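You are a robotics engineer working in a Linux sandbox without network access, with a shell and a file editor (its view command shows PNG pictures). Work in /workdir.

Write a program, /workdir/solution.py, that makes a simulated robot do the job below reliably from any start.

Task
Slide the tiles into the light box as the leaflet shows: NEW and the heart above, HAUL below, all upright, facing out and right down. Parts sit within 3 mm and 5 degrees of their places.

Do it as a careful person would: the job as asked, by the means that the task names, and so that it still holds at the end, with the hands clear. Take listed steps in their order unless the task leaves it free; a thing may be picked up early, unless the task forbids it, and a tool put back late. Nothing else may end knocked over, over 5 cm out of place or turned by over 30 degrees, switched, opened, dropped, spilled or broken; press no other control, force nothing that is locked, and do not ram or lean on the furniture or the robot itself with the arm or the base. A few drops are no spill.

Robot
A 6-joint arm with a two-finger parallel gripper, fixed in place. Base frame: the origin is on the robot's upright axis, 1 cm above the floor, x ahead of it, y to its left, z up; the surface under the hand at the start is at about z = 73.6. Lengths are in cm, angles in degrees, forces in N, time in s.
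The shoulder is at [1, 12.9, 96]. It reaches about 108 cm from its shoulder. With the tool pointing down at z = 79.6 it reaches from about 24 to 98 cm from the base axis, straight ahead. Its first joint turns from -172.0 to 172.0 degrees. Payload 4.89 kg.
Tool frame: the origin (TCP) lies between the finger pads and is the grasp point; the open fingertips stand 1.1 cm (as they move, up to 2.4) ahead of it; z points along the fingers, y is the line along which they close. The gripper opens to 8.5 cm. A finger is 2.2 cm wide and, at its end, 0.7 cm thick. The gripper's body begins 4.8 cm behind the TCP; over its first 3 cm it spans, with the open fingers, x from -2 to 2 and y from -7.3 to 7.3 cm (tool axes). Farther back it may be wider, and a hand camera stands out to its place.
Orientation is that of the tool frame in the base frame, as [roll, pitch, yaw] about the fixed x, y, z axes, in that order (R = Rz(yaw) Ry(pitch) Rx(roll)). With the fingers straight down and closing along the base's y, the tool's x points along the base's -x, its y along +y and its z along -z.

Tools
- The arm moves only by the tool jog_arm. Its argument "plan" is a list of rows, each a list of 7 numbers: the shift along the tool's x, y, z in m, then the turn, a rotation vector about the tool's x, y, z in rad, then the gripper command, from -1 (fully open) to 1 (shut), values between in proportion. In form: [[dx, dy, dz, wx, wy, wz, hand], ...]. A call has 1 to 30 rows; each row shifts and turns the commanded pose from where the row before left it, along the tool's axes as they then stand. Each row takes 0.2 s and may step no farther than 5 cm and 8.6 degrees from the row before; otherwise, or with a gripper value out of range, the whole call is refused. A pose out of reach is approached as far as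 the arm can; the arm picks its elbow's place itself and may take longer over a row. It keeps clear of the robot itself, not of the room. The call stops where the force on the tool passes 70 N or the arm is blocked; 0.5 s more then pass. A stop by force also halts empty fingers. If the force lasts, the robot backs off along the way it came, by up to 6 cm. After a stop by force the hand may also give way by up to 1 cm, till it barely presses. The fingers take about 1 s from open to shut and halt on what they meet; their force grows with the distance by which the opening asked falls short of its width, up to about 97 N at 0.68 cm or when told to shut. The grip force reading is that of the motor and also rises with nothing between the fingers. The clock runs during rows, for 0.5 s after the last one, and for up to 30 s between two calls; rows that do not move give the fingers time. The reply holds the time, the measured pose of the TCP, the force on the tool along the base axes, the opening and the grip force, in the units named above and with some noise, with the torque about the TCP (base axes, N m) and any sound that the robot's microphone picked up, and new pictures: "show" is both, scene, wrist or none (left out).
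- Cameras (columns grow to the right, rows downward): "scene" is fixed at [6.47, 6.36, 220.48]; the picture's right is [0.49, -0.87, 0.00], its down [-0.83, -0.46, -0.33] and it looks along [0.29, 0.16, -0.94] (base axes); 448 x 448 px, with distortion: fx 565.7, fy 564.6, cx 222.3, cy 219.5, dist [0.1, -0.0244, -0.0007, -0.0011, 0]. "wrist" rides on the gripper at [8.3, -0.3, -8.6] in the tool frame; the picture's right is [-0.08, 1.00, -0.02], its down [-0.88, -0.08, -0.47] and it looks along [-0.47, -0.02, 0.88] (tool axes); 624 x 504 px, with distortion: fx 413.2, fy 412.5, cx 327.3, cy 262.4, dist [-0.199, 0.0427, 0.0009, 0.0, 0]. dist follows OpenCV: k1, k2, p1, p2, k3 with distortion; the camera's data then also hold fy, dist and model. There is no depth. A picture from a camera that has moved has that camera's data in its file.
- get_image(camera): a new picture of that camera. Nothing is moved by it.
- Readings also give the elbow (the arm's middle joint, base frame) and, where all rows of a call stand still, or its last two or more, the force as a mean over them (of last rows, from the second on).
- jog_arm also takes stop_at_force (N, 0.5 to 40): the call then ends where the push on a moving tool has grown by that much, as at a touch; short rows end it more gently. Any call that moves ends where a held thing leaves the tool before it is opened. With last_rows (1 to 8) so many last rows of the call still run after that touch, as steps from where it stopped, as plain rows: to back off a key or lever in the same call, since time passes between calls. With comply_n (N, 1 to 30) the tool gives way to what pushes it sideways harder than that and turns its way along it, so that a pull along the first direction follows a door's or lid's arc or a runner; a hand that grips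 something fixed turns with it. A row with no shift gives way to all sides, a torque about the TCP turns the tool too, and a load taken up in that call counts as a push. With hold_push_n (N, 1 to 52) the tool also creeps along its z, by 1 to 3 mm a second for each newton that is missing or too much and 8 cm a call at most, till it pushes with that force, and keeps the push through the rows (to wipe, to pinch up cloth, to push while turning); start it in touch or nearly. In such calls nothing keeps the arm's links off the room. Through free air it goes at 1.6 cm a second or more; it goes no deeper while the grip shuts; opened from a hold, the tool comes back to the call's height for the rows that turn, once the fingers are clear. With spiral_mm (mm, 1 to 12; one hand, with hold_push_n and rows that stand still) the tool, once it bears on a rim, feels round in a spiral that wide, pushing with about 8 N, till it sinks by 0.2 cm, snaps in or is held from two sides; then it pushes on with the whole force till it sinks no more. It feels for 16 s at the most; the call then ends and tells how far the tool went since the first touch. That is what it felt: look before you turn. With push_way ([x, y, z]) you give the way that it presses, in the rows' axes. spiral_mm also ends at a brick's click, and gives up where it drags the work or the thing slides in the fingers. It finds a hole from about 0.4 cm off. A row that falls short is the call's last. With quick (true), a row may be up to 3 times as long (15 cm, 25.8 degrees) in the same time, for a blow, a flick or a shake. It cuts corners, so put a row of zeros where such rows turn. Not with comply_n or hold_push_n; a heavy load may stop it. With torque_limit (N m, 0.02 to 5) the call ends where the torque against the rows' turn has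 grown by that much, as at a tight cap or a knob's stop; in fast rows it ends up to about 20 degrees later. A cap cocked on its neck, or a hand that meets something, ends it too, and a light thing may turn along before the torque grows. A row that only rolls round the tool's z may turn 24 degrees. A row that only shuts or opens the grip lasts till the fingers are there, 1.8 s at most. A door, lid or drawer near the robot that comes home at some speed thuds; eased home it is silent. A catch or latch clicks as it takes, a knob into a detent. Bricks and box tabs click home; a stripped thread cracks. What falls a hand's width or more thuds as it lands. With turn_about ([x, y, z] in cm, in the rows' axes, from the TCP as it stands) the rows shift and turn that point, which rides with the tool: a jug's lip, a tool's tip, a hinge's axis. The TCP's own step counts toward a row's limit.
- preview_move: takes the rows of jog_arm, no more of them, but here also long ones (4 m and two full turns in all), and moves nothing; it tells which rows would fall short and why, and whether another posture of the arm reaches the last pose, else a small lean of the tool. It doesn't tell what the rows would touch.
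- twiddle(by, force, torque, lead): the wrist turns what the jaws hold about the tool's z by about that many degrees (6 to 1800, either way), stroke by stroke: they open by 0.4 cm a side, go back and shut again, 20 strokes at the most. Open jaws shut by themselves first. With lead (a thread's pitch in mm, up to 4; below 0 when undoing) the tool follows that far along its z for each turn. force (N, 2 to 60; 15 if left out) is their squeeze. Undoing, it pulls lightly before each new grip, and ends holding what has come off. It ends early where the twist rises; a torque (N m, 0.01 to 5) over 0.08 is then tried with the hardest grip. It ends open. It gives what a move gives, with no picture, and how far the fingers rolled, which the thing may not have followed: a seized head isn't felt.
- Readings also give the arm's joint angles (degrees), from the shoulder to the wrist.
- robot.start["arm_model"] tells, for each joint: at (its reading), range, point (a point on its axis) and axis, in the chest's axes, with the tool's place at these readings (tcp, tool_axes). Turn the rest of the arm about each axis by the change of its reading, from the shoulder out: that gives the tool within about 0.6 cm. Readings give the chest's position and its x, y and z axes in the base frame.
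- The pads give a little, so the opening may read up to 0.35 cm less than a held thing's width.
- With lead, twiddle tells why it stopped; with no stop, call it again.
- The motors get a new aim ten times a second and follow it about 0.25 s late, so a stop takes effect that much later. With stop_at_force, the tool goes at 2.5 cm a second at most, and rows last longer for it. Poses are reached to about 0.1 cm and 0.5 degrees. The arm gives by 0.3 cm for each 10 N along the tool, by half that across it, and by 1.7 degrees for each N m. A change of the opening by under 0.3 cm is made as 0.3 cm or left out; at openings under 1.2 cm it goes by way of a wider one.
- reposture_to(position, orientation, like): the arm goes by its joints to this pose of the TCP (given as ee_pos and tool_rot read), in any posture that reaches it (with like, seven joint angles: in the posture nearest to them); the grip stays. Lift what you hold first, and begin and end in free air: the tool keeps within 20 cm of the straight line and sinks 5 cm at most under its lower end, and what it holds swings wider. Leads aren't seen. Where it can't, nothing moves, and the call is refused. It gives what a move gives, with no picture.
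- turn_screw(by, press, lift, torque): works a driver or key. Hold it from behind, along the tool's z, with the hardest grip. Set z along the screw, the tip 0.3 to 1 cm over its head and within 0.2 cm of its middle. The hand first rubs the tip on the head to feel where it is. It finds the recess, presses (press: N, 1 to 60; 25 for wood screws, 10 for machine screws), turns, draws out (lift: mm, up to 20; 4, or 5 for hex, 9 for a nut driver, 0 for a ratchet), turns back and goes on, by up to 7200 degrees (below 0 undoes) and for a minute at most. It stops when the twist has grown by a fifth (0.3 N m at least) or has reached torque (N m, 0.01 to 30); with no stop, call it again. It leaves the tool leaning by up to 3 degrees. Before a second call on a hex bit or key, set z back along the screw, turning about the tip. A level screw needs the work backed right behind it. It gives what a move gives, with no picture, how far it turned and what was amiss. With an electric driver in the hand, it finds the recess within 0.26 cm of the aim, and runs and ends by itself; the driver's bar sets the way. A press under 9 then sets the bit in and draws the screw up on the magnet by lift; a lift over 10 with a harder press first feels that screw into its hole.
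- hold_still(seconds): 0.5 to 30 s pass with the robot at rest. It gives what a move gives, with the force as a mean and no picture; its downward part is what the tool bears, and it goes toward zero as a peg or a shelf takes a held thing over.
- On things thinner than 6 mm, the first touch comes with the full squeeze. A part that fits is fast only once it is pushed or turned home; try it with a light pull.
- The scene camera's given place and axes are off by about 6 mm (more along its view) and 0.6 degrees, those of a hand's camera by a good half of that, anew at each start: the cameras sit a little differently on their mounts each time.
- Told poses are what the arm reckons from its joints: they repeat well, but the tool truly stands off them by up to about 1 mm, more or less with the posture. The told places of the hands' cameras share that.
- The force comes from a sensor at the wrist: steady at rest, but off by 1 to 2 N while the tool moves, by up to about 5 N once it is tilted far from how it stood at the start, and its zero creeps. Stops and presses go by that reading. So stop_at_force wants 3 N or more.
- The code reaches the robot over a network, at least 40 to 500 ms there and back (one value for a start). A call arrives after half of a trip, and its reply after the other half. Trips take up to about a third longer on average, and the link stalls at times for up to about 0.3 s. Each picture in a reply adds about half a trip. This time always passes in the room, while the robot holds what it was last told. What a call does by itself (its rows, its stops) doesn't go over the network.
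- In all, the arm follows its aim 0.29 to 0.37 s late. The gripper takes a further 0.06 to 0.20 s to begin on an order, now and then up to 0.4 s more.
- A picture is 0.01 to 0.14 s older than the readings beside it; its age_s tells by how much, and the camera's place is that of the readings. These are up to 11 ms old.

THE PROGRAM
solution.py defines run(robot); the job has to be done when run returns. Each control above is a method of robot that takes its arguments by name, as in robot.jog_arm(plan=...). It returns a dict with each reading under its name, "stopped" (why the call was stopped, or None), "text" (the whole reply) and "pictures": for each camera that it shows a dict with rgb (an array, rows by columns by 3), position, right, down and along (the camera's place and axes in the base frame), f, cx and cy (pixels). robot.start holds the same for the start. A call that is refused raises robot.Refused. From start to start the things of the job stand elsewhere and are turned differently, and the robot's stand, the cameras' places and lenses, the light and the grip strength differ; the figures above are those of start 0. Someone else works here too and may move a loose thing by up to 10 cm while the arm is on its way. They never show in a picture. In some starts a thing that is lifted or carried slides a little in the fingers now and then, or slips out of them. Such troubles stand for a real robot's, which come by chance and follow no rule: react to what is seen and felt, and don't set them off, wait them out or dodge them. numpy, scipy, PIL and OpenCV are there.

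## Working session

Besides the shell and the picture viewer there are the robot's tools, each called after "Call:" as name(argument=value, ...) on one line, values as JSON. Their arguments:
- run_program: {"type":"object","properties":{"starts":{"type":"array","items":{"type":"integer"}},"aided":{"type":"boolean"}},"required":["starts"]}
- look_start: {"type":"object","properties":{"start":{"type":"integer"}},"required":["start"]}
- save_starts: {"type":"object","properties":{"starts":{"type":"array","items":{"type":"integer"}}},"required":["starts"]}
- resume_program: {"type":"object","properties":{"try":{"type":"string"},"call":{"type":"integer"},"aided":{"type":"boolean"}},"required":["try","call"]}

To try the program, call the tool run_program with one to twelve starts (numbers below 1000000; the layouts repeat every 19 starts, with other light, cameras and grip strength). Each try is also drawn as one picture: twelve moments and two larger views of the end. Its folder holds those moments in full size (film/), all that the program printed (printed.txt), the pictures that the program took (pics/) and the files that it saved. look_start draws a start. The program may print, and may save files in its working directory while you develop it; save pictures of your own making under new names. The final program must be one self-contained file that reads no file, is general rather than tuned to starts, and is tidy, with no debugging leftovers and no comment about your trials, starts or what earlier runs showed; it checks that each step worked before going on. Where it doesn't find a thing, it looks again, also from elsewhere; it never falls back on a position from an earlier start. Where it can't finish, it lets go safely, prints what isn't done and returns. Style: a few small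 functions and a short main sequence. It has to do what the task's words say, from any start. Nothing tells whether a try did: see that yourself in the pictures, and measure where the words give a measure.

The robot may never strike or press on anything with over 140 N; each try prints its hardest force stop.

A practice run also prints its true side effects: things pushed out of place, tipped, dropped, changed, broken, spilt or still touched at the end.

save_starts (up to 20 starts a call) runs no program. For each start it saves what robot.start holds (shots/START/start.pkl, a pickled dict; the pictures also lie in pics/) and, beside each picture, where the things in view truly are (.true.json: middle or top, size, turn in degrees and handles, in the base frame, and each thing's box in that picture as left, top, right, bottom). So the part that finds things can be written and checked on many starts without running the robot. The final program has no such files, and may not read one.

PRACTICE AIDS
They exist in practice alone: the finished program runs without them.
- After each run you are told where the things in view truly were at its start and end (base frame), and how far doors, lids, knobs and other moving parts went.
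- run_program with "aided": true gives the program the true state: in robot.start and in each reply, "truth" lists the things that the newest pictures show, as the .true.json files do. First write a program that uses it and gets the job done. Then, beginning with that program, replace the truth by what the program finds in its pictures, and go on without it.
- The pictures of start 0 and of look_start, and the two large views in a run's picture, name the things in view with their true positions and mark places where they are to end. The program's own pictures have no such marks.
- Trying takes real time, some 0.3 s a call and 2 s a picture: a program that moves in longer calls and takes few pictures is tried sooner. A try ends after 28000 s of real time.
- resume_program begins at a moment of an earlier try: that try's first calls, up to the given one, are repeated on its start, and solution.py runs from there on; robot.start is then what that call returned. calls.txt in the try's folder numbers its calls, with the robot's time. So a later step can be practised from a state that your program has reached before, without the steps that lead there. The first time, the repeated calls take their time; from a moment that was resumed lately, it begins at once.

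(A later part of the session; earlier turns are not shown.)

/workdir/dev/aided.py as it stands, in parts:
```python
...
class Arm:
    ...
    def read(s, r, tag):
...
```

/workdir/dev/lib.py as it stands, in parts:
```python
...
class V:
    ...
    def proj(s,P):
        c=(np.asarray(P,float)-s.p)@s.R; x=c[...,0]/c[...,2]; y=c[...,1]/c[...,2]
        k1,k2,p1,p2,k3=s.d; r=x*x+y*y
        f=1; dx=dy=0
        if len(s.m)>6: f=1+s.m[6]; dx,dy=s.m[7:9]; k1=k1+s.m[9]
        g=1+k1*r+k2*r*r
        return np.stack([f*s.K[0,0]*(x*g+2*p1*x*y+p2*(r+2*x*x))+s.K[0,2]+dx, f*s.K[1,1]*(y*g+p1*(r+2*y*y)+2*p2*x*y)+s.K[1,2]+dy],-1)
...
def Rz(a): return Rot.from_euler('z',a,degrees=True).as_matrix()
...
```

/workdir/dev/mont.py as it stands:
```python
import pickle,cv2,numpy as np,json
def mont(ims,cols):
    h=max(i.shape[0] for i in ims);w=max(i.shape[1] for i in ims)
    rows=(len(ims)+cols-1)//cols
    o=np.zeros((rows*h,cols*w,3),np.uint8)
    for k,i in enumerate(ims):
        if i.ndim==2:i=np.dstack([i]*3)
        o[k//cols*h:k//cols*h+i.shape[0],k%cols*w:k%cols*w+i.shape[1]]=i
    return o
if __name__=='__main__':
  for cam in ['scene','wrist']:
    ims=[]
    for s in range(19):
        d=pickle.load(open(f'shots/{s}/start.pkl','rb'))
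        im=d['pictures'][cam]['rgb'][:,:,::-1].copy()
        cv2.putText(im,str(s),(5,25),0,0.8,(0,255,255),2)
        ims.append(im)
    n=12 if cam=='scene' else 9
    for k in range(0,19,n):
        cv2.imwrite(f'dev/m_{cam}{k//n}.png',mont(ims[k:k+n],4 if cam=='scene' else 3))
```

Call:
run_program(starts=[6,8,10,5,1,15], aided=true)

```text
start 6: the program ran to its end; ended at 390 s after 164 calls; force stops 0; side effects: none; picture: runs/010_start6/film.png
truly, at the start (base frame, cm): light box middle [53.2, 39.1, 83.3], turned -49.0 degrees; letter n tile middle [89.0, 8.0, 79.6], turned 135.0 degrees; letter e tile middle [31.2, 54.2, 79.6], turned -52.0 degrees; letter w tile middle [80.6, 13.4, 79.6], turned -49.0 degrees; heart tile middle [44.4, 56.1, 79.6], turned 135.0 degrees; letter h tile middle [27.2, 61.5, 79.6], turned -45.0 degrees; letter a tile middle [90.5, 20.8, 79.6], turned -45.0 degrees; letter u tile middle [33.2, 67.5, 79.6], turned -45.0 degrees; letter l tile middle [103.1, 8.0, 79.6], turned 135.0 degrees
truly, at the end (base frame, cm): light box middle [53.2, 39.0, 83.3], turned -49.0 degrees; letter n tile middle [48.3, 46.1, 89.0], turned -49.0 degrees; letter e tile middle [52.0, 41.8, 89.0], turned -49.0 degrees; letter w tile middle [55.8, 37.6, 89.0], turned -49.0 degrees; heart tile middle [59.6, 33.3, 89.0], turned -49.0 degrees; letter h tile middle [44.5, 42.8, 81.8], turned -49.0 degrees; letter a tile middle [48.3, 38.5, 81.8], turned -49.0 degrees; letter u tile middle [52.1, 34.2, 81.8], turned -48.0 degrees; letter l tile middle [55.9, 29.9, 81.8], turned -49.0 degrees; pink backdrop board middle [66.6, 40.0, 76.3], turned -45.0 degrees; title sign leaflet middle [50.7, 66.5, 89.3], turned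 -45.0 degrees; letter o tile middle [38.8, 61.8, 79.6], turned -45.0 degrees
] [-0.08 -0.08 -0.35] [-0.2 -0.1 -0.3] [-0.4, 1.0, 1.1] 2.29  
      held [ 0.24 -0.02  4.43] 0 135.0 [103.1, 7.9, 79.6]
341.9 jaws grasp 0.27 [0.3, 1.5, 1.0] 
344.0 lift [101.7   9.4  86.9] [-0.06 -0.07 -0.34] [-0.2 -0.1 -0.3] [0.5, 1.1, 0.2] 0.27  
346.0 lift [101.7   9.4  92.9] [-0.05 -0.04 -0.35] [-0.2 -0.1 -0.3] [-0.1, 0.6, 0.0] 0.27  
      held [ 0.24 -0.01  4.44] 1 135.0 [103.1, 7.9, 88.6]
347.4 up [101.2   9.4  95. ] [-0.06 -0.05 -0.34] [-0.2 -0.1 -0.3] [0.2, 1.0, -0.1] 0.27  
350.2 mid [72.8 13.2 95. ] [-0.07 -0.1  -0.23] [-0.2 -0.1 -0.3] [0.4, 0.7, 0.4] 0.27  
351.6 turn [72.8 13.2 95. ] [-0.05 -0.1  -0.23] [-0.2 -0.1 -0.3] [0.6, 0.7, 0.3] 0.27  
353.4 over [65.3  9.1 95. ] [-0.07 -0.13 -0.12] [-0.2 -0.1 -0.3] [0.4, 0.8, 0.5] 0.27  
355.2 stage [65.3  9.1 84. ] [-0.1  -0.1  -0.17] [-0.2 -0.1 -0.3] [0.1, 0.9, 1.2] 0.27  
      held [ 0.28 -0.02  4.44] 1 135.0 [66.7, 7.5, 79.9]
358.2 setdown [65.3  9.1 82.4] [-0.06 -0.11  0.27] [-0.2 -0.1 -0.3] [-0.3, 0.6, 1.7] 0.27 stopped in row 11: the force on the tool changed by as much as was asked; the commanded pose now lies on the row's line, as far along as the tool got 
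      held [ 0.24 -0.28  4.46] 4 135.0 [66.9, 7.7, 78.7]
359.6 jaws loosen 1.2 [-0.1, 1.1, 0.9] 
362.2 pivot [66.7  7.7 83.2] [0.04 0.02 0.03] [-0.  -0.2  0. ] [-0.8, 0.2, 0.0] 1.2  
      held [ 0.19 -0.17  4.53] 5 135.0 [67.0, 7.7, 78.7]
      held [ 0.11 -0.1   4.53] 0 135.0 [66.9, 7.7, 78.7]
363.9 jaws regrasp 0.27 [-0.5, 0.1, 0.2] 
366.2 up [ 66.7   7.7 103. ] [-0.04 -0.02 -0.05] [-0.  -0.2  0. ] [-0.3, 0.5, -0.3] 0.27  
372.3 above [ 55.7  29.9 103. ] [-0.    0.06  0.01] [-0.  -0.1  0. ] [-0.3, 0.1, 0.6] 0.27  
      held [0.08 0.02 4.51] 0 -49.0 [55.7, 30.0, 98.5]
373.8 above [ 55.7  29.9 103. ] [-0.    0.05  0.02] [-0.  -0.1  0. ] [-0.1, -0.1, -0.1] 0.27  
376.2 mouth [55.7 29.9 92.4] [-0.02  0.03  0.  ] [-0.  -0.1  0. ] [0.1, 0.0, 0.5] 0.27  
      held [0.09 0.06 4.5 ] 0 -49.0 [55.7, 30.0, 87.9]
379.4 enter [55.7 29.9 90.5] [ 0.05 -0.02 -0.02] [-0.2 -0.4 -0.1] [2.3, -0.9, 0.3] 0.27  
381.4 slide [55.8 29.9 89.1] [ 0.02 -0.02 -0.01] [-0.1 -0.4 -0. ] [2.5, -1.4, 0.8] 0.27  
      held [0.11 0.09 4.49] 1 -49.0 [55.8, 30.0, 84.6]
382.9 jaws release 1.2 [-0.1, 0.4, 0.6] 
385.5 leave [ 55.7  29.9 103. ] [-0.   -0.01  0.07] [ 0.1  0.1 -0. ] [-0.4, 0.5, -0.3] 1.2  
      MOVED letter l tile [55.8, 30.0, 84.6] -49.0 -> [55.9, 29.9, 81.8] -49.0 0
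389.3 final [ 48.1  35.  104.4] [-0.    0.03  0.02] [-0.1 -0.1 -0. ] [0.6, 0.0, 0.2] 8.53

start 8: the program ran to its end; ended at 340 s after 144 calls; force stops 0; side effects: none; picture: runs/010_start8/film.png
truly, at the start (base frame, cm): light box middle [35.5, 43.3, 82.6], turned -52.0 degrees; letter n tile middle [73.6, 16.7, 78.9], turned 139.0 degrees; letter e tile middle [13.7, 72.0, 78.9], turned 139.0 degrees; letter w tile middle [25.7, 61.5, 78.9], turned -41.0 degrees; heart tile middle [12.7, 57.9, 78.9], turned 119.0 degrees; letter h tile middle [74.2, 29.5, 78.9], turned 139.0 degrees; letter a tile middle [65.4, 20.6, 78.9], turned 131.0 degrees; letter u tile middle [8.1, 65.6, 78.9], turned -41.0 degrees; letter l tile middle [86.2, 19.0, 78.9], turned 139.0 degrees; letter t tile middle [79.6, 11.4, 78.9], turned -41.0 degrees
truly, at the end (base frame, cm): light box middle [35.5, 43.3, 82.6], turned -52.0 degrees; letter n tile middle [73.6, 16.7, 78.9], turned 139.0 degrees; letter e tile middle [34.5, 46.1, 88.3], turned -52.0 degrees; letter w tile middle [38.1, 41.6, 88.3], turned -52.0 degrees; heart tile middle [41.6, 37.1, 88.3], turned -52.0 degrees; letter h tile middle [27.0, 47.6, 81.1], turned -52.0 degrees; letter a tile middle [30.6, 43.1, 81.1], turned -52.0 degrees; letter u tile middle [34.0, 38.6, 81.1], turned -52.0 degrees; letter l tile middle [37.5, 34.1, 81.1], turned -52.0 degrees; pink backdrop board middle [48.9, 47.0, 75.5], turned -41.0 degrees; title sign leaflet middle [31.2, 72.3, 88.5], turned -41.0 degrees; letter o tile middle [19.7, 66.7, 78.9], turned -41.0 degrees
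truly, parts that move: white carton front bottom flap turns from 90 (shut) to 0 (open) degrees: 0 at the start, 0 to 0 on the way, 0 at the end; white carton left bottom flap turns from 90 (shut) to 0 (open) degrees: 0 at the start, 0 to 0 on the way, 0 at the end; white carton right bottom flap turns from 90 (shut) to 0 (open) degrees: -0 at the start, -0 to -0 on the way, -0 at the end; white carton back bottom flap turns from 90 (shut) to 0 (open) degrees: 0 at the start, 0 to 0 on the way, 0 at the end
.03 -0.11] [-0.  -0.   0.2] [0.5, -0.2, 0.2] 0.27  
      held [0.01 0.03 4.79] 0 -52.0 [34.0, 38.6, 97.4]
293.8 above [ 34.   38.5 102.3] [-0.06  0.04 -0.11] [-0.  -0.   0.2] [0.3, -0.2, 0.1] 0.27  
296.1 mouth [34.  38.5 91.7] [-0.03  0.03 -0.05] [0.  0.  0.1] [0.7, -1.0, 0.5] 0.27  
      held [0.03 0.01 4.75] 0 -52.0 [34.0, 38.6, 86.9]
299.2 enter [34.  38.5 89.8] [-0.02  0.04 -0.09] [0.  0.  0.1] [0.5, -0.4, 0.3] 0.27  
301.1 slide [34.1 38.6 88.4] [-0.05  0.02 -0.1 ] [0.  0.  0.1] [0.6, -0.8, 0.2] 0.27  
      held [ 0.02 -0.01  4.8 ] 0 -52.0 [34.0, 38.6, 83.5]
302.4 jaws release 1.2 [0.6, -0.6, 0.4] 
304.9 leave [ 34.   38.5 102.3] [-0.12 -0.   -0.05] [0.  0.  0.1] [0.1, -0.1, -0.3] 1.2  
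      MOVED letter u tile [34.0, 38.6, 83.5] -52.0 -> [34.0, 38.6, 81.1] -52.0 0
===== letter l tile
308.9 over [ 86.2  19.  103.3] [-0.15  0.04 -0.01] [-0.2  0.  -0. ] [-0.2, 0.0, 0.1] 2.28  
310.8 hover letter l tile [86.2 19.  90.4] [-0.07  0.06  0.07] [-0.2  0.  -0. ] [0.0, -0.5, 0.9] 2.28  
312.5 near [86.2 19.  85.7] [-0.04  0.05  0.06] [-0.2  0.  -0. ] [0.1, -0.3, -0.2] 2.28  
314.6 down [86.2 19.  83.4] [-0.05  0.06  0.07] [-0.2 -0.1 -0. ] [0.7, -0.6, 0.2] 2.28  
      held [-0.08 -0.01  4.57] 0 139.0 [86.2, 19.0, 78.9]
316.5 jaws grasp 0.27 [0.4, -0.8, 0.5] 
318.4 lift [86.2 19.  86.4] [-0.08  0.07 -0.01] [-0.2 -0.1 -0. ] [0.1, -0.6, -0.5] 0.27  
320.3 lift [86.2 19.  92.4] [-0.1   0.07  0.08] [-0.2  0.  -0. ] [0.4, -0.3, -0.8] 0.27  
      held [-0.12 -0.    4.58] 0 139.0 [86.2, 19.0, 87.9]
322.1 up [ 86.2  19.  102.3] [-0.16  0.07  0.07] [-0.2  0.  -0. ] [0.3, -0.9, -0.5] 0.27  
327.8 above [ 37.5  34.1 102.3] [-0.15 -0.05 -0.07] [ 0.2  0.3 -0. ] [1.5, 0.1, -0.2] 0.27  
      held [-0.16  0.03  4.63] 0 -52.0 [37.3, 34.1, 97.6]
329.1 above [ 37.5  34.1 102.3] [-0.14 -0.05 -0.07] [ 0.2  0.3 -0. ] [1.4, 0.1, 0.0] 0.27  
331.4 mouth [37.5 34.1 91.7] [-0.1  -0.01 -0.1 ] [ 0.2  0.3 -0. ] [1.0, -0.2, 0.0] 0.27  
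      held [-0.1   0.02  4.6 ] 0 -52.0 [37.4, 34.1, 87.0]
334.5 enter [37.5 34.1 89.8] [-0.06 -0.07 -0.05] [0.4 0.5 0.1] [3.0, -0.1, 1.1] 0.27  
336.4 slide [37.6 34.1 88.4] [-0.   -0.07 -0.08] [ 0.2  0.4 -0. ] [0.8, -1.0, 0.7] 0.27  
      held [-0.15  0.02  4.62] 1 -52.0 [37.5, 34.1, 83.7]
337.8 jaws release 1.2 [0.1, 0.1, 0.6] 
340.2 leave [ 37.5  34.1 102.3] [-0.14 -0.09 -0.05] [ 0.2  0.4 -0. ] [0.5, -0.4, 0.2] 1.2  
      MOVED letter l tile [37.5, 34.1, 83.7] -52.0 -> [37.5, 34.1, 81.1] -52.0 0
NO IK final [ 29.95591443  39.15883836 103.3823663 ]

start 10: the program ran to its end; ended at 438 s after 160 calls; force stops 0; side effects: none; picture: runs/010_start10/film.png
truly, at the start (base frame, cm): light box middle [55.0, 46.1, 82.1], turned -37.0 degrees; letter n tile middle [43.1, 60.6, 78.4], turned -46.0 degrees; letter e tile middle [85.2, 21.5, 78.4], turned 137.0 degrees; letter w tile middle [27.3, 67.3, 78.4], turned 137.0 degrees; heart tile middle [31.6, 59.8, 78.4], turned 118.0 degrees; letter h tile middle [90.2, 27.0, 78.4], turned 141.0 degrees; letter a tile middle [33.2, 73.5, 78.4], turned 137.0 degrees; letter u tile middle [91.0, 16.0, 78.4], turned -43.0 degrees; letter l tile middle [102.6, 16.1, 78.4], turned 143.0 degrees
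truly, at the end (base frame, cm): light box middle [54.9, 46.1, 82.1], turned -37.0 degrees; letter n tile middle [48.7, 52.0, 87.8], turned -37.0 degrees; letter e tile middle [53.3, 48.6, 87.8], turned -37.0 degrees; letter w tile middle [57.8, 45.1, 87.8], turned -37.0 degrees; heart tile middle [62.3, 41.7, 87.8], turned -37.0 degrees; letter h tile middle [45.7, 48.0, 80.6], turned -37.0 degrees; letter a tile middle [50.3, 44.6, 80.6], turned -37.0 degrees; letter u tile middle [54.9, 41.1, 80.6], turned -37.0 degrees; letter l tile middle [59.4, 37.7, 80.6], turned -37.0 degrees; pink backdrop board middle [67.5, 47.2, 75.0], turned -43.0 degrees; title sign leaflet middle [50.7, 73.1, 88.1], turned -43.0 degrees; letter o tile middle [39.0, 68.0, 78.4], turned -43.0 degrees
truly, parts that move: white carton front bottom flap turns from 90 (shut) to 0 (open) degrees: 0 at the start, 0 to 0 on the way, 0 at the end; white carton left bottom flap turns from 90 (shut) to 0 (open) degrees: 0 at the start, 0 to 0 on the way, 0 at the end
 0.2 -0.2 -0.1] [0.1, 0.6, -0.3] 0.28  
      held [0.28 0.04 4.83] 0 143.0 [101.6, 15.8, 87.3]
388.7 up [99.7 16.9 93.8] [-0.07 -0.11  0.03] [ 0.2 -0.1  0. ] [0.1, 1.0, -0.6] 0.28  
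391.7 mid [71.6 18.7 93.8] [-0.08 -0.19  0.08] [ 0.2 -0.2 -0.1] [0.6, 0.9, -0.3] 0.28  
393.2 turn [71.6 18.7 93.8] [-0.06 -0.19  0.08] [ 0.2 -0.2 -0.1] [0.5, 0.9, -0.1] 0.28  
395.0 over [67.3 16.1 93.8] [-0.14 -0.16  0.07] [ 0.2 -0.2 -0.1] [0.5, 1.0, -0.7] 0.28  
397.0 stage [67.3 16.1 82.9] [-0.15 -0.14  0.08] [ 0.2 -0.1  0. ] [0.2, 0.3, 0.5] 0.28  
      held [0.3  0.04 4.83] 0 143.0 [68.7, 14.8, 78.5]
399.9 setdown [67.3 16.1 81.3] [-0.12 -0.16  0.62] [ 0.2 -0.2  0. ] [0.3, 0.7, 0.4] 0.28 stopped in row 10: the force on the tool changed by as much as was asked; the commanded pose now lies on the row's line, as far along as the tool got 
      held [0.28 0.05 4.76] 0 143.0 [68.7, 14.8, 77.5]
401.4 jaws loosen 1.2 [-0.1, 1.2, 0.0] 
404.3 pivot [68.8 15.  82. ] [ 0.    0.02 -0.01] [ 0.   0.1 -0.1] [0.0, 0.8, -0.1] 1.2  
      held [0.06 0.25 4.49] 1 143.0 [68.7, 14.8, 77.5]
      held [0.02 0.03 4.49] 0 143.0 [68.8, 15.0, 77.5]
406.6 jaws regrasp 0.28 [0.2, 0.7, -0.2] 
409.2 up [ 68.8  15.  101.8] [ 0.05 -0.01  0.  ] [ 0.   0.1 -0.1] [0.1, 1.1, -0.2] 0.28  
415.3 above [ 59.4  37.7 101.8] [0.03 0.03 0.01] [-0.2  0.1  0. ] [0.1, 0.7, -0.6] 0.28  
      held [0.03 0.04 4.51] 0 -37.0 [59.4, 37.8, 97.3]
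417.0 above [ 59.4  37.7 101.8] [0.03 0.04 0.01] [-0.2  0.1  0. ] [0.1, 0.7, -0.1] 0.28  
419.6 mouth [59.4 37.7 91.2] [ 0.04  0.05 -0.01] [-0.2  0.1  0. ] [0.4, 0.9, 0.4] 0.28  
      held [0.03 0.02 4.49] 0 -37.0 [59.4, 37.8, 86.7]
422.4 enter [59.4 37.7 89.3] [0.08 0.07 1.  ] [-0.2  0.1  0. ] [-0.1, 0.9, 0.6] 0.28 stopped in row 9: the force on the tool changed by as much as was asked; the commanded pose now lies on the row's line, as far along as the tool got 
423.9 retry [59.3 37.6 90.8] [-0.02 -0.02 -0.01] [ 0.2 -0.2  0. ] [0.5, 0.6, -0.2] 0.28  
426.9 enter [59.3 37.6 89.3] [-0.02  0.04  0.07] [-0.3 -0.2 -0. ] [2.7, 3.2, 1.6] 0.28  
429.1 slide [59.3 37.6 87.9] [ 0.01  0.02 -0.05] [-0.2 -0.1  0.1] [2.3, 3.7, 1.0] 0.28  
      held [0.06 0.01 4.55] 1 -37.0 [59.3, 37.7, 83.3]
430.8 jaws release 1.2 [-0.1, 0.3, 0.1] 
433.6 leave [ 59.3  37.7 101.8] [-0.07  0.05 -0.03] [0.5 0.1 0.1] [0.1, 0.5, -0.7] 1.2  
      MOVED letter l tile [59.3, 37.7, 83.3] -37.0 -> [59.4, 37.7, 80.6] -37.0 0
437.7 final [ 50.4  41.3 103.5] [-0.08 -0.01 -0.02] [ 0.1  0.1 -0. ] [1.0, 0.4, -0.5] 8.52

start 5: the program ran to its end; ended at 410 s after 161 calls; force stops 0; side effects: none; picture: runs/010_start5/film.png
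truly, at the start (base frame, cm): light box middle [48.1, 42.4, 82.4], turned -37.0 degrees; letter n tile middle [97.9, 14.5, 78.7], turned -45.0 degrees; letter e tile middle [84.9, 25.8, 78.7], turned 136.0 degrees; letter w tile middle [25.7, 68.1, 78.7], turned 142.0 degrees; heart tile middle [26.2, 56.3, 78.7], turned 138.0 degrees; letter h tile middle [84.1, 13.4, 78.7], turned -50.0 degrees; letter a tile middle [38.5, 59.5, 78.7], turned 138.0 degrees; letter u tile middle [80.1, 19.8, 78.7], turned 138.0 degrees; letter l tile middle [20.9, 63.8, 78.7], turned 138.0 degrees; pink backdrop board middle [61.6, 45.0, 75.4], turned -42.0 degrees
truly, at the end (base frame, cm): light box middle [48.0, 42.3, 82.4], turned -37.0 degrees; letter n tile middle [41.8, 48.3, 88.1], turned -37.0 degrees; letter e tile middle [46.3, 44.8, 88.1], turned -37.0 degrees; letter w tile middle [51.0, 41.3, 88.1], turned -37.0 degrees; heart tile middle [55.5, 37.9, 88.1], turned -37.0 degrees; letter h tile middle [38.7, 44.3, 80.9], turned -37.0 degrees; letter a tile middle [43.3, 40.8, 80.9], turned -37.0 degrees; letter u tile middle [47.9, 37.4, 80.9], turned -37.0 degrees; letter l tile middle [52.5, 33.9, 80.9], turned -37.0 degrees; pink backdrop board middle [61.6, 44.9, 75.4], turned -42.0 degrees; title sign leaflet middle [44.1, 70.3, 88.4], turned -42.0 degrees; letter o tile middle [32.5, 64.8, 78.7], turned -42.0 degrees
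eld [ 0.24 -0.04  4.53] 0 -37.0 [48.0, 37.1, 97.6]
354.6 above [ 47.8  37.3 102.1] [-0.   -0.09  0.03] [-0.5 -0.1  0.2] [0.0, -1.2, -0.3] 0.3  
357.0 mouth [47.8 37.3 91.5] [-0.05 -0.05  0.04] [-0.3  0.2  0.2] [0.1, -0.2, -0.4] 0.3  
      held [ 0.22 -0.1   4.54] 0 -37.0 [48.0, 37.2, 87.0]
360.2 enter [47.8 37.3 89.6] [-0.1   0.02  0.05] [ 0.1 -0.2  0.1] [-1.5, 2.1, 1.2] 0.3  
362.2 slide [47.8 37.4 88.2] [-0.13 -0.02  0.03] [ 0.1 -0.2  0.1] [-0.6, 2.6, 1.5] 0.3  
      held [ 0.19 -0.07  4.53] 0 -37.0 [47.9, 37.3, 83.7]
363.7 jaws release 1.18 [0.0, -0.4, 0.1] 
366.2 leave [ 47.8  37.3 102.1] [-0.04 -0.05  0.05] [-0.3  0.2  0.1] [0.1, 0.1, -0.1] 1.18  
      MOVED letter u tile [47.9, 37.3, 83.7] -37.0 -> [47.9, 37.4, 80.9] -37.0 0
===== letter l tile
372.5 over [ 20.9  63.8 103.1] [-0.03 -0.02 -0.02] [ 0.3 -0.1 -0.1] [0.3, -0.2, -0.6] 2.29  
374.4 hover letter l tile [20.9 63.8 90.2] [-0.01 -0.08  0.02] [ 0.3 -0.1 -0.1] [0.0, -0.6, 0.1] 2.29  
376.3 near [20.9 63.8 85.5] [-0.02 -0.1   0.02] [ 0.2 -0.1 -0.1] [0.0, -0.6, 0.0] 2.29  
378.5 down [20.9 63.8 83.2] [-0.05 -0.13  0.06] [ 0.3 -0.1 -0.1] [-0.2, -0.1, -0.1] 2.29  
      held [0.06 0.15 4.56] 0 138.0 [20.9, 63.8, 78.7]
380.5 jaws grasp 0.3 [0.0, -0.1, -0.1] 
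382.6 lift [20.9 63.8 86.2] [-0.04 -0.09  0.01] [ 0.3 -0.1 -0.1] [-0.4, -0.4, -0.7] 0.3  
384.6 lift [20.9 63.8 92.2] [-0.05 -0.06 -0.01] [ 0.3 -0.1 -0.1] [0.0, -0.2, -0.9] 0.3  
      held [0.01 0.1  4.49] 0 138.0 [20.9, 63.8, 87.7]
386.4 up [ 20.9  63.8 102.1] [-0.05 -0.05  0.04] [ 0.3 -0.1 -0.1] [-0.1, -0.4, -0.5] 0.3  
392.6 above [ 52.4  33.9 102.1] [-0.02 -0.06  0.07] [-0.2 -0.1  0.2] [0.0, -0.2, -0.2] 0.3  
      held [ 0.15 -0.07  4.57] 0 -37.0 [52.5, 33.8, 97.6]
394.0 above [ 52.4  33.9 102.1] [-0.03 -0.05  0.07] [-0.2 -0.1  0.2] [-0.2, 0.0, -0.2] 0.3  
396.4 mouth [52.4 33.9 91.5] [-0.06 -0.1   0.  ] [-0.2 -0.1  0.2] [0.2, -0.2, -0.3] 0.3  
      held [ 0.22 -0.05  4.5 ] 0 -37.0 [52.5, 33.7, 87.0]
399.6 enter [52.4 33.9 89.6] [-0.05 -0.05  0.15] [ 0.1 -0.3  0.1] [-0.8, 1.9, 1.2] 0.3  
401.6 slide [52.4 33.9 88.2] [-0.1  -0.07  0.09] [ 0.1 -0.3  0.1] [-0.8, 2.7, 0.8] 0.3  
      held [ 0.22 -0.06  4.59] 0 -37.0 [52.5, 33.8, 83.7]
403.0 jaws release 1.18 [0.0, -0.2, 0.1] 
405.6 leave [ 52.4  33.9 102.1] [-0.05 -0.06  0.08] [-0.3  0.1  0.1] [-0.5, -0.3, -0.4] 1.18  
      MOVED letter l tile [52.5, 33.8, 83.7] -37.0 -> [52.5, 33.9, 80.9] -37.0 0
409.5 final [ 43.8  36.9 104. ] [-0.06 -0.14  0.13] [ 0.1  0.  -0. ] [1.1, 1.0, -1.3] 8.51

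start 1: the program ran to its end; ended at 330 s after 143 calls; force stops 0; side effects: none; picture: runs/010_start1/film.png
truly, at the start (base frame, cm): light box middle [53.3, 23.3, 82.2], turned -47.0 degrees; letter n tile middle [85.5, -9.3, 78.5], turned 129.0 degrees; letter e tile middle [28.8, 49.6, 78.5], turned -51.0 degrees; letter w tile middle [35.4, 55.0, 78.5], turned 129.0 degrees; heart tile middle [96.5, -9.6, 78.5], turned -53.0 degrees; letter h tile middle [45.5, 42.6, 78.5], turned 129.0 degrees; letter a tile middle [31.3, 42.6, 78.5], turned -34.0 degrees; letter u tile middle [88.2, 3.3, 78.5], turned 129.0 degrees; letter l tile middle [80.0, -6.0, 78.5], turned -43.0 degrees
truly, at the end (base frame, cm): light box middle [53.2, 23.2, 82.2], turned -47.0 degrees; letter n tile middle [85.7, -9.0, 78.5], turned 129.0 degrees; letter e tile middle [52.0, 26.1, 87.9], turned -47.0 degrees; letter w tile middle [55.9, 21.8, 87.9], turned -47.0 degrees; heart tile middle [59.8, 17.6, 87.9], turned -47.0 degrees; letter h tile middle [44.4, 26.8, 80.7], turned -47.0 degrees; letter a tile middle [48.3, 22.6, 80.7], turned -47.0 degrees; letter u tile middle [87.9, 3.2, 78.5], turned 129.0 degrees; letter l tile middle [56.1, 14.2, 80.7], turned -47.0 degrees; pink backdrop board middle [66.1, 24.6, 75.1], turned -51.0 degrees; title sign leaflet middle [52.7, 52.4, 88.2], turned -51.0 degrees; letter o tile middle [40.4, 48.8, 78.5], turned -51.0 degrees
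1, -0.6, 0.4] 0.0 stopped in row 5: the held thing left the tool; the commanded pose is now the measured one 
      held [ 0.04  0.4  13.33] 5 129.0 [88.5, 3.4, 78.7]
281.9 up [ 88.1   3.2 101.9] [ 0.01  0.   -0.02] [-0.   0.1  0. ] [-1.1, 0.0, 0.7] 0.0  
287.9 above [ 52.2  18.3 101.9] [ 0.01 -0.01  0.01] [ 0.1 -0.3 -0.1] [-0.6, -0.6, 0.8] 0.0  
      held [ 35.58 -15.72  23.25] 5 129.0 [87.9, 3.2, 78.5]
289.3 above [ 52.2  18.3 101.9] [ 0.03 -0.02  0.01] [ 0.1 -0.3 -0.1] [-0.5, -0.5, 0.6] 0.0  
291.6 mouth [52.2 18.3 91.3] [0.01 0.03 0.01] [ 0.2 -0.  -0.1] [-0.1, -0.4, 0.6] 0.0  
      held [ 35.48 -15.69  12.86] 5 129.0 [87.9, 3.2, 78.5]
293.1 jaws release 1.19 [-0.2, -0.4, 0.6] 
295.4 leave [ 52.2  18.3 101.9] [-0.04  0.02  0.  ] [ 0.2 -0.  -0.1] [-0.5, -1.0, 0.1] 1.19  
===== letter l tile
301.3 over [ 80.   -6.  102.9] [ 0.04  0.02 -0.08] [ 0.   0.3 -0. ] [-0.5, -0.5, 0.6] 2.28  
303.2 hover letter l tile [80. -6. 90.] [ 0.01  0.02 -0.09] [-0.1  0.3 -0.1] [-0.3, -0.5, 1.2] 2.28  
304.9 near [80.  -6.  85.3] [ 0.04  0.08 -0.05] [-0.1  0.3 -0.1] [-0.3, -0.1, 1.3] 2.28  
307.1 down [80. -6. 83.] [ 0.07  0.07 -0.08] [-0.1  0.3 -0.1] [-0.5, 0.1, 0.8] 2.28  
      held [-0.09 -0.02  4.42] 0 -43.0 [80.1, -6.0, 78.5]
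308.7 jaws grasp 0.27 [-0.4, 0.2, 1.1] 
310.7 lift [80. -6. 86.] [ 0.05  0.05 -0.1 ] [-0.1  0.3 -0.1] [-0.5, -0.6, 0.5] 0.27  
312.6 lift [80. -6. 92.] [ 0.05  0.08 -0.08] [-0.1  0.3 -0.1] [-0.2, 0.5, 0.2] 0.27  
      held [-0.11 -0.03  4.42] 0 -43.0 [80.1, -6.0, 87.5]
314.3 up [ 80.   -6.  101.9] [ 0.05  0.05 -0.08] [ 0.   0.3 -0.1] [-0.8, -0.1, 0.4] 0.27  
317.0 above [ 56.   14.2 101.9] [-0.05  0.02 -0.07] [ 0.   0.2 -0.1] [-0.2, 0.0, 0.3] 0.27  
      held [-0.    0.01  4.43] 0 -47.0 [56.0, 14.2, 97.4]
318.3 above [ 56.   14.2 101.9] [-0.03  0.01 -0.07] [ 0.   0.2 -0.1] [-0.1, 0.0, 0.3] 0.27  
320.6 mouth [56.  14.2 91.3] [ 0.07 -0.   -0.05] [ 0.   0.2 -0.1] [-0.6, -0.3, 1.2] 0.27  
      held [-0.05 -0.06  4.45] 0 -47.0 [56.1, 14.1, 86.8]
323.7 enter [56.  14.2 89.4] [ 0.05  0.04 -0.04] [ 0.   0.2 -0.1] [-0.4, 0.1, 0.8] 0.27  
325.6 slide [56.1 14.2 88. ] [ 0.02  0.03 -0.08] [ 0.   0.2 -0.1] [-0.8, -0.1, 1.1] 0.27  
      held [-0.03 -0.01  4.42] 0 -47.0 [56.1, 14.2, 83.5]
327.0 jaws release 1.19 [-0.9, -0.3, 1.4] 
329.4 leave [ 56.   14.2 101.9] [-0.03  0.01 -0.09] [ 0.   0.2 -0.1] [-0.7, -1.2, 0.8] 1.19  
      MOVED letter l tile [56.1, 14.2, 83.5] -47.0 -> [56.1, 14.2, 80.7] -47.0 0
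NO IK final [ 48.66777107  18.41302389 103.65911754]

start 15: the program ran to its end; ended at 390 s after 173 calls; force stops 0; side effects: none; picture: runs/010_start15/film.png
truly, at the start (base frame, cm): light box middle [49.6, 32.5, 83.6], turned -49.0 degrees; letter n tile middle [23.6, 65.8, 80.0], turned -39.0 degrees; letter e tile middle [36.1, 55.8, 80.0], turned 141.0 degrees; letter w tile middle [79.5, 18.1, 80.0], turned 141.0 degrees; heart tile middle [18.3, 59.2, 80.0], turned 141.0 degrees; letter h tile middle [24.5, 54.2, 80.0], turned -39.0 degrees; letter a tile middle [83.6, 24.5, 80.0], turned -20.0 degrees; letter u tile middle [98.3, 15.8, 80.0], turned -39.0 degrees; letter l tile middle [84.4, 11.1, 80.0], turned 134.0 degrees; pink backdrop board middle [59.9, 42.3, 76.6], turned -39.0 degrees; white carton right bottom flap middle [50.0, 38.0, 149.5], turned to -0.0 degrees (shut 90.0, open 0.0); white carton back bottom flap middle [49.1, 38.2, 150.2], turned to 0.0 degrees (shut 90.0, open 0.0); title sign leaflet middle [41.1, 66.8, 89.7], turned -39.0 degrees
truly, at the end (base frame, cm): light box middle [49.6, 32.4, 83.6], turned -50.0 degrees; letter n tile middle [23.6, 65.8, 80.0], turned -39.0 degrees; letter e tile middle [48.5, 35.2, 89.3], turned -50.0 degrees; letter w tile middle [52.3, 30.8, 89.3], turned -49.0 degrees; heart tile middle [55.9, 26.5, 89.2], turned -50.0 degrees; letter h tile middle [41.0, 36.4, 82.2], turned -50.0 degrees; letter a tile middle [44.7, 32.1, 82.1], turned -49.0 degrees; letter u tile middle [49.3, 27.2, 85.4], turned -59.0 degrees; letter l tile middle [52.6, 22.4, 85.9], turned -47.0 degrees; pink backdrop board middle [59.9, 42.3, 76.6], turned -39.0 degrees
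truly, parts that move: white carton right bottom flap turns from 90 (shut) to 0 (open) degrees: -0 at the start, -0 to -0 on the way, -0 at the end; white carton back bottom flap turns from 90 (shut) to 0 (open) degrees: 0 at the start, 0 to 0 on the way, 0 at the end; white carton front bottom flap turns from 90 (shut) to 0 (open) degrees: 0 at the start, 0 to 0 on the way, 0 at the end; white carton left bottom flap turns from 90 (shut) to 0 (open) degrees: 0 at the start, 0 to 0 on the way, 0 at the end
ft [84.4 11.1 93.5] [ 0.07  0.04 -0.02] [0.1 0.  0.2] [-0.4, 0.1, -0.8] 0.26  
      held [ 0.02 -0.07  4.48] 0 134.0 [84.4, 11.1, 89.0]
360.2 up [ 84.4  11.1 103.4] [ 0.06  0.06 -0.01] [0.1 0.  0.2] [-0.3, 0.7, -0.4] 0.26  
366.1 above [ 52.   23.2 103.3] [0.09 0.06 0.04] [-0.1  0.3  0. ] [0.1, 0.2, -0.7] 0.26  
      held [-0.07  0.03  4.44] 0 -50.0 [52.0, 23.3, 98.9]
367.6 above [ 52.   23.2 103.3] [0.1  0.06 0.04] [-0.1  0.3  0. ] [0.4, 0.1, -0.4] 0.26  
369.9 mouth [52.  23.2 92.7] [0.09 0.02 0.03] [-0.1  0.3  0. ] [0.5, 0.5, 0.6] 0.26  
      held [-0.02  0.07  4.53] 0 -50.0 [52.0, 23.2, 88.2]
372.7 enter [52.  23.2 90.8] [ 0.13 -0.01  0.65] [ 0.1  0.1 -0.1] [0.2, 0.0, 1.2] 0.26 stopped in row 11: the force on the tool changed by as much as was asked; the commanded pose now lies on the row's line, as far along as the tool got 
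374.0 retry [51.9 23.2 92.3] [ 0.01  0.01 -0.03] [ 0.   0.1 -0.1] [0.2, 0.0, -0.3] 0.26  
376.1 enter [51.9 23.2 90.8] [0.   0.01 0.88] [ 0.   0.1 -0.1] [0.1, 0.1, 1.1] 0.26 stopped in row 7: the force on the tool changed by as much as was asked; the commanded pose now lies on the row's line, as far along as the tool got 
377.5 retry [52.1 23.3 92.3] [-0.01  0.01 -0.02] [ 0.   0.1 -0.1] [0.3, 0.0, -0.9] 0.26  
379.7 enter [52.1 23.3 90.8] [-0.02 -0.    0.68] [ 0.   0.1 -0.2] [-0.3, 0.1, 1.2] 0.26 stopped in row 8: the force on the tool changed by as much as was asked; the commanded pose now lies on the row's line, as far along as the tool got 
381.0 retry [52.1 23.1 92.3] [ 0.01 -0.    0.03] [ 0.  -0.4  0.3] [0.4, 0.1, -0.7] 0.26  
383.2 enter [52.1 23.1 90.8] [0.09 0.06 0.63] [ 0.1 -0.3  0. ] [1.3, 0.4, 1.1] 0.33 stopped in row 8: the force on the tool changed by as much as was asked; the commanded pose now lies on the row's line, as far along as the tool got 
384.6 retry [51.8 23.4 92.3] [-0.08 -0.08  0.  ] [-0.4  0.2  0.6] [0.2, -0.2, -0.5] 0.26  
386.6 enter [51.8 23.4 90.8] [ 0.03 -0.01  0.86] [-0.4  0.2  0.6] [0.3, 0.4, 0.7] 0.26 stopped in row 7: the force on the tool changed by as much as was asked; the commanded pose now lies on the row's line, as far along as the tool got 
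387.9 jaws release 1.19 [0.0, 0.0, 1.0] 
390.3 leave [ 52.   23.2 103.3] [-0.12 -0.1   0.  ] [ 0.3 -0.3 -0.4] [0.0, 0.4, -0.2] 1.19  
      MOVED letter u tile [49.2, 27.1, 85.4] -54.0 -> [49.3, 27.2, 85.4] -59.0 42
      MOVED letter l tile [52.0, 23.2, 88.2] -50.0 -> [52.6, 22.4, 85.9] -47.0 25
NO IK final [ 43.43475175  27.97082462 104.86283126]
```

```bash
cd /workdir; python3 - <<'E'
import re
for s in [6,8,10,5,1,15]:
    print('#####',s); prev=None; L=open(f'runs/010_start{s}/printed.txt').read().split('\n'); tag=''
    for i,l in enumerate(L):
        if l.startswith('====='): name=l[6:]; prev=None
        if 'NO IK' in l or ('row ' in l and 'changed by as much' not in l): print(l[:190])
        if 'MOVED' in l and 'leave' not in tag: print(tag[:30],l)
        m=re.search(r'held \[(.*?)\] (\d+)',l)
        if m:
            h=[float(x) for x in m[1].split()]+[int(m[2])/10]
            if prev and max(abs(a-b) for a,b in zip(h,prev))>.18 and abs(h[0])<5 and abs(prev[2])<8: print('  ',name,tag[:14],prev,'->',h)
            prev=h
        elif 'MOVED' not in l: tag=l
E
sed -n '/= letter n tile/,/= letter e tile/p' runs/010_start8/printed.txt | cut -c1-150 | head -14
```

```text
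##### 6
2.1 arc [ 10.4  50.8 109. ] [ 18.1  -19.26   3.22] [10.2  8.7 42. ] [0.9, -0.2, 0.6] 8.53 row 7 (row 7: the arm would meet the robot's body; short by 0.4 cm and 1.0 degrees) 
3.2 arc [ 25.9  46.9 109. ] [  2.69 -15.31   3.21] [ 5.9  9.  24.1] [0.2, -0.4, 0.4] 8.53 row 1 (row 1: the arm would meet the robot's body; short by 3.9 cm and 6.0 degrees) 
   letter l tile 358.2 setdown  [0.28, -0.02, 4.44, 0.1] -> [0.24, -0.28, 4.46, 0.4]
   letter l tile 362.2 pivot [6 [0.19, -0.17, 4.53, 0.5] -> [0.11, -0.1, 4.53, 0.0]
##### 8
NO IK box [ 29.95591443  39.15883836 103.3823663 ]
NO IK back [21.90051635 68.40213213 91.60415658]
68.3 lift [73.6 16.7 86.4] [-0.04  0.06  0.04] [0.1 0.1 0.2] [-0.1, -0.5, -0.1] 0.0 stopped in row 5: the held thing left the tool; the commanded pose is now the measured one 
   letter n tile 70.0 lift [73. [-0.07, -0.03, 4.56, 0.0] -> [0.02, -0.09, 13.51, 0.2]
   letter w tile 141.9 above [  [-0.01, 0.02, 4.41, 0.0] -> [0.02, -0.01, 5.09, 0.0]
   letter h tile 214.8 above [  [-0.01, 0.02, 4.37, 0.0] -> [-0.13, 0.04, 4.86, 0.0]
   letter a tile 257.9 above [  [0.01, -0.0, 4.55, 0.0] -> [-0.04, 0.07, 5.12, 0.0]
   letter u tile 292.4 above [  [0.07, -0.02, 4.32, 0.0] -> [0.01, 0.03, 4.79, 0.0]
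NO IK final [ 29.95591443  39.15883836 103.3823663 ]
##### 10
3.2 arc [ 10.4  50.8 109. ] [ 18.02 -17.68   1.17] [ 8.2  6.6 30.1] [0.3, -0.4, -0.6] 8.52 row 12 (row 12: the arm would meet the robot's body; short by 2.2 cm and 3.0 degrees) 
4.5 arc [ 25.9  46.9 109. ] [  2.48 -13.73   1.15] [ 3.3  6.2 12.3] [0.2, -0.3, 0.2] 8.52 row 1 (row 1: the arm would meet the robot's body; short by 3.4 cm and 4.0 degrees) 
   letter l tile 404.3 pivot [6 [0.28, 0.05, 4.76, 0.0] -> [0.06, 0.25, 4.49, 0.1]
   letter l tile 404.3 pivot [6 [0.06, 0.25, 4.49, 0.1] -> [0.02, 0.03, 4.49, 0.0]
##### 5
99.6 stage [61.9 13.4 83.2] [-       MOVED plywood slice [56.2, 5.7, 42.2] -42.0 -> [46.4, 13.8, 42.2] -42.0 0
   letter n tile 102.2 setdown  [0.28, -0.01, 4.88, 0.0] -> [0.33, 0.23, 4.87, 0.4]
102.2 setdown [61.9 13.4 81.6]       MOVED plywood slice [46.4, 13.8, 42.2] -42.0 -> [56.2, 5.7, 42.2] -42.0 0
102.2 setdown [61.9 13.4 81.6]       MOVED plywood slice [56.2, 5.7, 42.2] -42.0 -> [46.4, 13.8, 42.2] -42.0 0
   letter n tile 106.2 pivot [6 [0.33, 0.23, 4.87, 0.4] -> [0.08, 0.17, 4.54, 0.5]
106.2 pivot [63.2 12.2 82.3] [       MOVED plywood slice [46.4, 13.8, 42.2] -42.0 -> [56.2, 5.7, 42.2] -42.0 0
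106.2 pivot [63.2 12.2 82.3] [       MOVED plywood slice [56.2, 5.7, 42.2] -42.0 -> [46.4, 13.8, 42.2] -42.0 0
   letter n tile 106.2 pivot [6 [0.08, 0.17, 4.54, 0.5] -> [0.02, -0.03, 4.54, 0.1]
106.2 pivot [63.2 12.2 82.3] [       MOVED plywood slice [46.4, 13.8, 42.2] -42.0 -> [56.2, 5.7, 42.2] -42.0 0
106.2 pivot [63.2 12.2 82.3] [       MOVED plywood slice [56.2, 5.7, 42.2] -42.0 -> [46.4, 13.8, 42.2] -42.0 0
   letter a tile 312.9 above [  [0.05, 0.07, 4.45, 0.0] -> [0.21, -0.13, 4.49, 0.0]
   letter u tile 353.2 above [  [0.01, 0.01, 4.58, 0.0] -> [0.24, -0.04, 4.53, 0.0]
##### 1
3.0 arc [ 10.4  50.8 109. ] [ 12.77 -24.42  -1.41] [ 8.4  6.8 30.8] [-0.6, 0.0, 0.1] 8.53 row 12 (row 12: the arm would meet the robot's body; short by 0.4 cm and 0.0 degrees) 
4.0 arc [ 25.9  46.9 109. ] [ -2.67 -20.55  -1.4 ] [ 3.8  6.7 13.4] [-0.9, 0.1, 0.2] 8.53 row 1 (row 1: the arm would meet the robot's body; short by 3.5 cm and 3.0 degrees) 
NO IK box [ 48.76777107  18.51302389 103.65911754]
70.8 lift [85.5 -9.3 86. ] [ 0.12  0.38 -0.25] [ 0.1  0.1 -0.3] [-0.9, 0.0, 0.3] 0.0 stopped in row 6: the held thing left the tool; the commanded pose is now the measured one 
   letter n tile 72.7 lift [85. [-0.24, -0.05, 4.27, 0.1] -> [0.05, 0.41, 13.49, 0.5]
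   letter e tile 108.2 above [  [0.0, -0.06, 4.43, 0.0] -> [-0.04, -0.04, 5.06, 0.0]
280.1 lift [88.2  3.3 92. ] [-0.08 -0.11  0.03] [-0.1 -0.5 -0.1] [-0.1, -0.6, 0.4] 0.0 stopped in row 5: the held thing left the tool; the commanded pose is now the measured one 
   letter u tile 280.1 lift [88 [0.04, -0.01, 4.52, 0.1] -> [0.04, 0.4, 13.33, 0.5]
NO IK final [ 48.66777107  18.41302389 103.65911754]
##### 15
NO IK box [ 43.51299051  27.96390079 104.86283126]
72.9 lift [23.6 65.8 87.5] [-0.02  0.09 -0.22] [-0.1 -0.3 -0. ] [-0.2, 0.4, -0.4] 0.0 stopped in row 5: the held thing left the tool; the commanded pose is now the measured one 
   letter n tile 74.8 lift [23. [-0.03, -0.08, 4.32, 0.0] -> [0.09, -0.01, 13.53, 0.0]
   letter e tile 108.4 above [  [-0.02, 0.01, 4.47, 0.0] -> [-0.03, 0.03, 4.95, 0.0]
   letter h tile 223.7 above [  [-0.01, -0.03, 4.83, 0.0] -> [0.0, -0.05, 5.37, 0.0]
   letter u tile 304.2 stage [6 [0.08, 0.06, 4.96, 0.0] -> [-0.14, 0.05, 5.33, 0.4]
   letter u tile 306.2 setdown  [-0.14, 0.05, 5.33, 0.4] -> [-0.35, -0.05, 5.33, 0.1]
   letter u tile 310.1 pivot [6 [-0.35, -0.05, 5.33, 0.1] -> [-0.4, 0.13, 4.55, 0.1]
NO IK final [ 43.43475175  27.97082462 104.86283126]
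===== letter n tile
55.0 up [ 16.9  52.7 103.3] [-0.07  0.05  0.05] [-0.  -0.1  0. ] [-0.5, 0.1, 0.7] 2.4  
59.5 over [ 73.6  16.7 103.3] [-0.03  0.07  0.04] [0.1 0.1 0.1] [0.1, -0.3, 0.0] 2.4  
61.4 hover letter n tile [73.6 16.7 90.4] [-0.05  0.09  0.07] [0.1 0.1 0.2] [0.0, -0.1, 0.5] 2.4  
63.1 near [73.6 16.7 85.7] [-0.05  0.04  0.03] [0.1 0.1 0.2] [-0.3, 0.1, 0.2] 2.4  
65.2 down [73.6 16.7 83.4] [-0.02  0.07  0.06] [0.1 0.1 0.2] [0.1, 0.2, 0.3] 2.4  
      held [-0.07 -0.03  4.56] 0 139.0 [73.6, 16.7, 78.9]
66.9 jaws grasp 0.27 [0.2, 0.1, 0.3] 
68.3 lift [73.6 16.7 86.4] [-0.04  0.06  0.04] [0.1 0.1 0.2] [-0.1, -0.5, -0.1] 0.0 stopped in row 5: the held thing left the tool; the commanded pose
70.0 lift [73.6 16.7 92.4] [ 0.01 -0.04  0.01] [0.1 0.1 0.2] [0.3, -0.6, -0.1] 0.0  
      held [ 0.02 -0.09 13.51] 2 139.0 [73.5, 16.6, 78.9]
71.7 up [ 73.6  16.7 102.3] [-0.03 -0.02  0.  ] [0.1 0.1 0.2] [0.6, 0.4, 0.5] 0.0  
77.4 above [ 31.   50.6 102.3] [-0.08 -0.06  0.02] [ 0.   0.2 -0.3] [0.8, -0.5, 0.3] 0.0  
      held [ 52.97 -12.41  23.61] 2 139.0 [73.5, 16.6, 78.9]
```

```bash
cd /workdir/dev; cat > t3.py <<'E'
from lib import *
import glob
for f in sorted(glob.glob('../runs/0[01][09]_start*/log.pkl')):
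    L=pickle.load(open(f,'rb'));T={}
    for r in L[::-1]:
        if r['tag'] in('start','arc','box','front','back'):
            for t in r.get('truth',[]):T[t['name']]=t
    vs=[V(r) for r in L if r['tag'] in('arc','front','back') and r['pictures']]
    bd=T['pink backdrop board'];z0=bd['foot_top_z'][0]+.9
    D=lambda *x:np.r_[bd['centre'][:2],z0]+Rz(bd['yaw'])@x
    sets={'tile':[np.array(t['centre'])+[0,0,h] for n,t in T.items() if 'tile' in n for h in(2.6,)],'pink':[D(u,v,0) for u in(-52,30,40,52) for v in(-15,)],'wood':[D(u,-24,-.9) for u in(-40,-30,20,30)],'paper':[D(u,-2.2+.51*h,h) for u in(-20,-14,-25) for h in(25,)],'wall':[D(u,18,10) for u in (20,30,45)]}
    print(f[8:20],min(r['joint angles'][1] for r in L),end=' ')
    for k,P in sets.items():
        c=[]
        for v in vs:
            im=cv2.blur(v.rgb.astype(np.float32),(3,3))
            for p in P:
                q=(p-v.p)@v.R
                if q[2]<0 or np.hypot(*q[:2])/q[2]>1: continue
                x,y=v.proj(p).astype(int)
                if 0<x<624 and 0<y<504 and im[y,x].max()>85:c.append(im[y,x])
        c=np.log(np.array(c));g=np.c_[(c[:,0]-c[:,1])*100,(c[:,1]-c[:,2])*100,np.exp(c[:,1])]
        print(k,*['%d/%d/%d'%tuple(x) for x in np.percentile(g,[8,50,92],axis=0).T],end=' | ')
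    print()
# held strips
ims=[]
for s in (8,15,1,5,6,10):
    L=pickle.load(open(f'../runs/010_start{s}/log.pkl','rb'))
    rs=[r for r in L if r['tag'] in('above','mouth','grasp') and r['pictures'] and r['gripper_width']>.2][3:9]
    for r in rs:
        v=V(r);x,y=v.proj(v.tp+v.tR@[2.5,0,2]).astype(int)
        ims.append(cv2.resize(v.rgb[y-100:y+90,x-25:x+25][::-1,::-1,::-1],None,fx=2,fy=2))
cv2.imwrite('a.png',mont(ims,18))
E
python3 t3.py
```

```text
009_start17/ -9.8 tile 19/20/22 10/11/15 110/140/157 | pink 33/35/38 7/8/10 105/133/143 | wood 31/32/35 28/31/32 105/121/131 | paper 14/14/14 8/8/9 194/204/216 | wall 20/20/21 6/6/7 128/136/144 | 
010_start1/l -37.4 tile 12/14/21 1/4/9 104/146/177 | pink 28/30/32 -1/1/4 103/133/162 | wood 30/33/35 34/39/42 116/134/143 | paper 8/9/9 0/1/1 203/208/229 | wall 9/10/11 3/3/4 98/122/135 | 
010_start10/ -22.7 tile 3/5/13 21/25/28 105/142/178 | pink 21/22/25 15/18/19 111/126/158 | wood 7/8/12 51/56/59 120/146/152 | paper -1/-1/-1 18/18/18 216/216/216 | wall 3/4/6 16/17/17 123/135/141 | 
010_start15/ -8.5 tile 8/11/19 15/17/22 105/144/190 | pink 22/25/28 13/15/18 105/130/172 | wood 14/17/19 78/94/112 101/124/149 | paper 1/1/2 13/14/14 198/204/219 | wall 7/8/10 9/10/11 104/119/127 | 
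010_start5/l -8.6 tile 2/6/16 3/7/14 112/157/228 | pink 25/27/30 -1/0/2 110/120/158 | wood 5/20/25 9/36/41 115/162/178 | paper 1/2/2 6/6/6 226/236/239 | wall 7/8/9 0/1/2 120/142/159 | 
010_start6/l -22.9 tile 10/14/23 8/11/16 119/171/216 | pink 21/30/33 10/12/15 113/128/173 | wood 12/14/15 48/56/59 132/159/168 | paper 4/6/6 5/5/6 234/237/243 | wall 11/13/14 10/10/11 126/150/163 | 
010_start8/l -8.7 tile 4/6/10 15/18/21 152/180/218 | pink 23/25/27 16/17/19 114/136/151 | wood 29/30/36 38/40/47 103/141/150 | paper 3/3/3 14/14/15 211/218/225 | wall 2/3/5 23/23/25 113/116/126 | 
```

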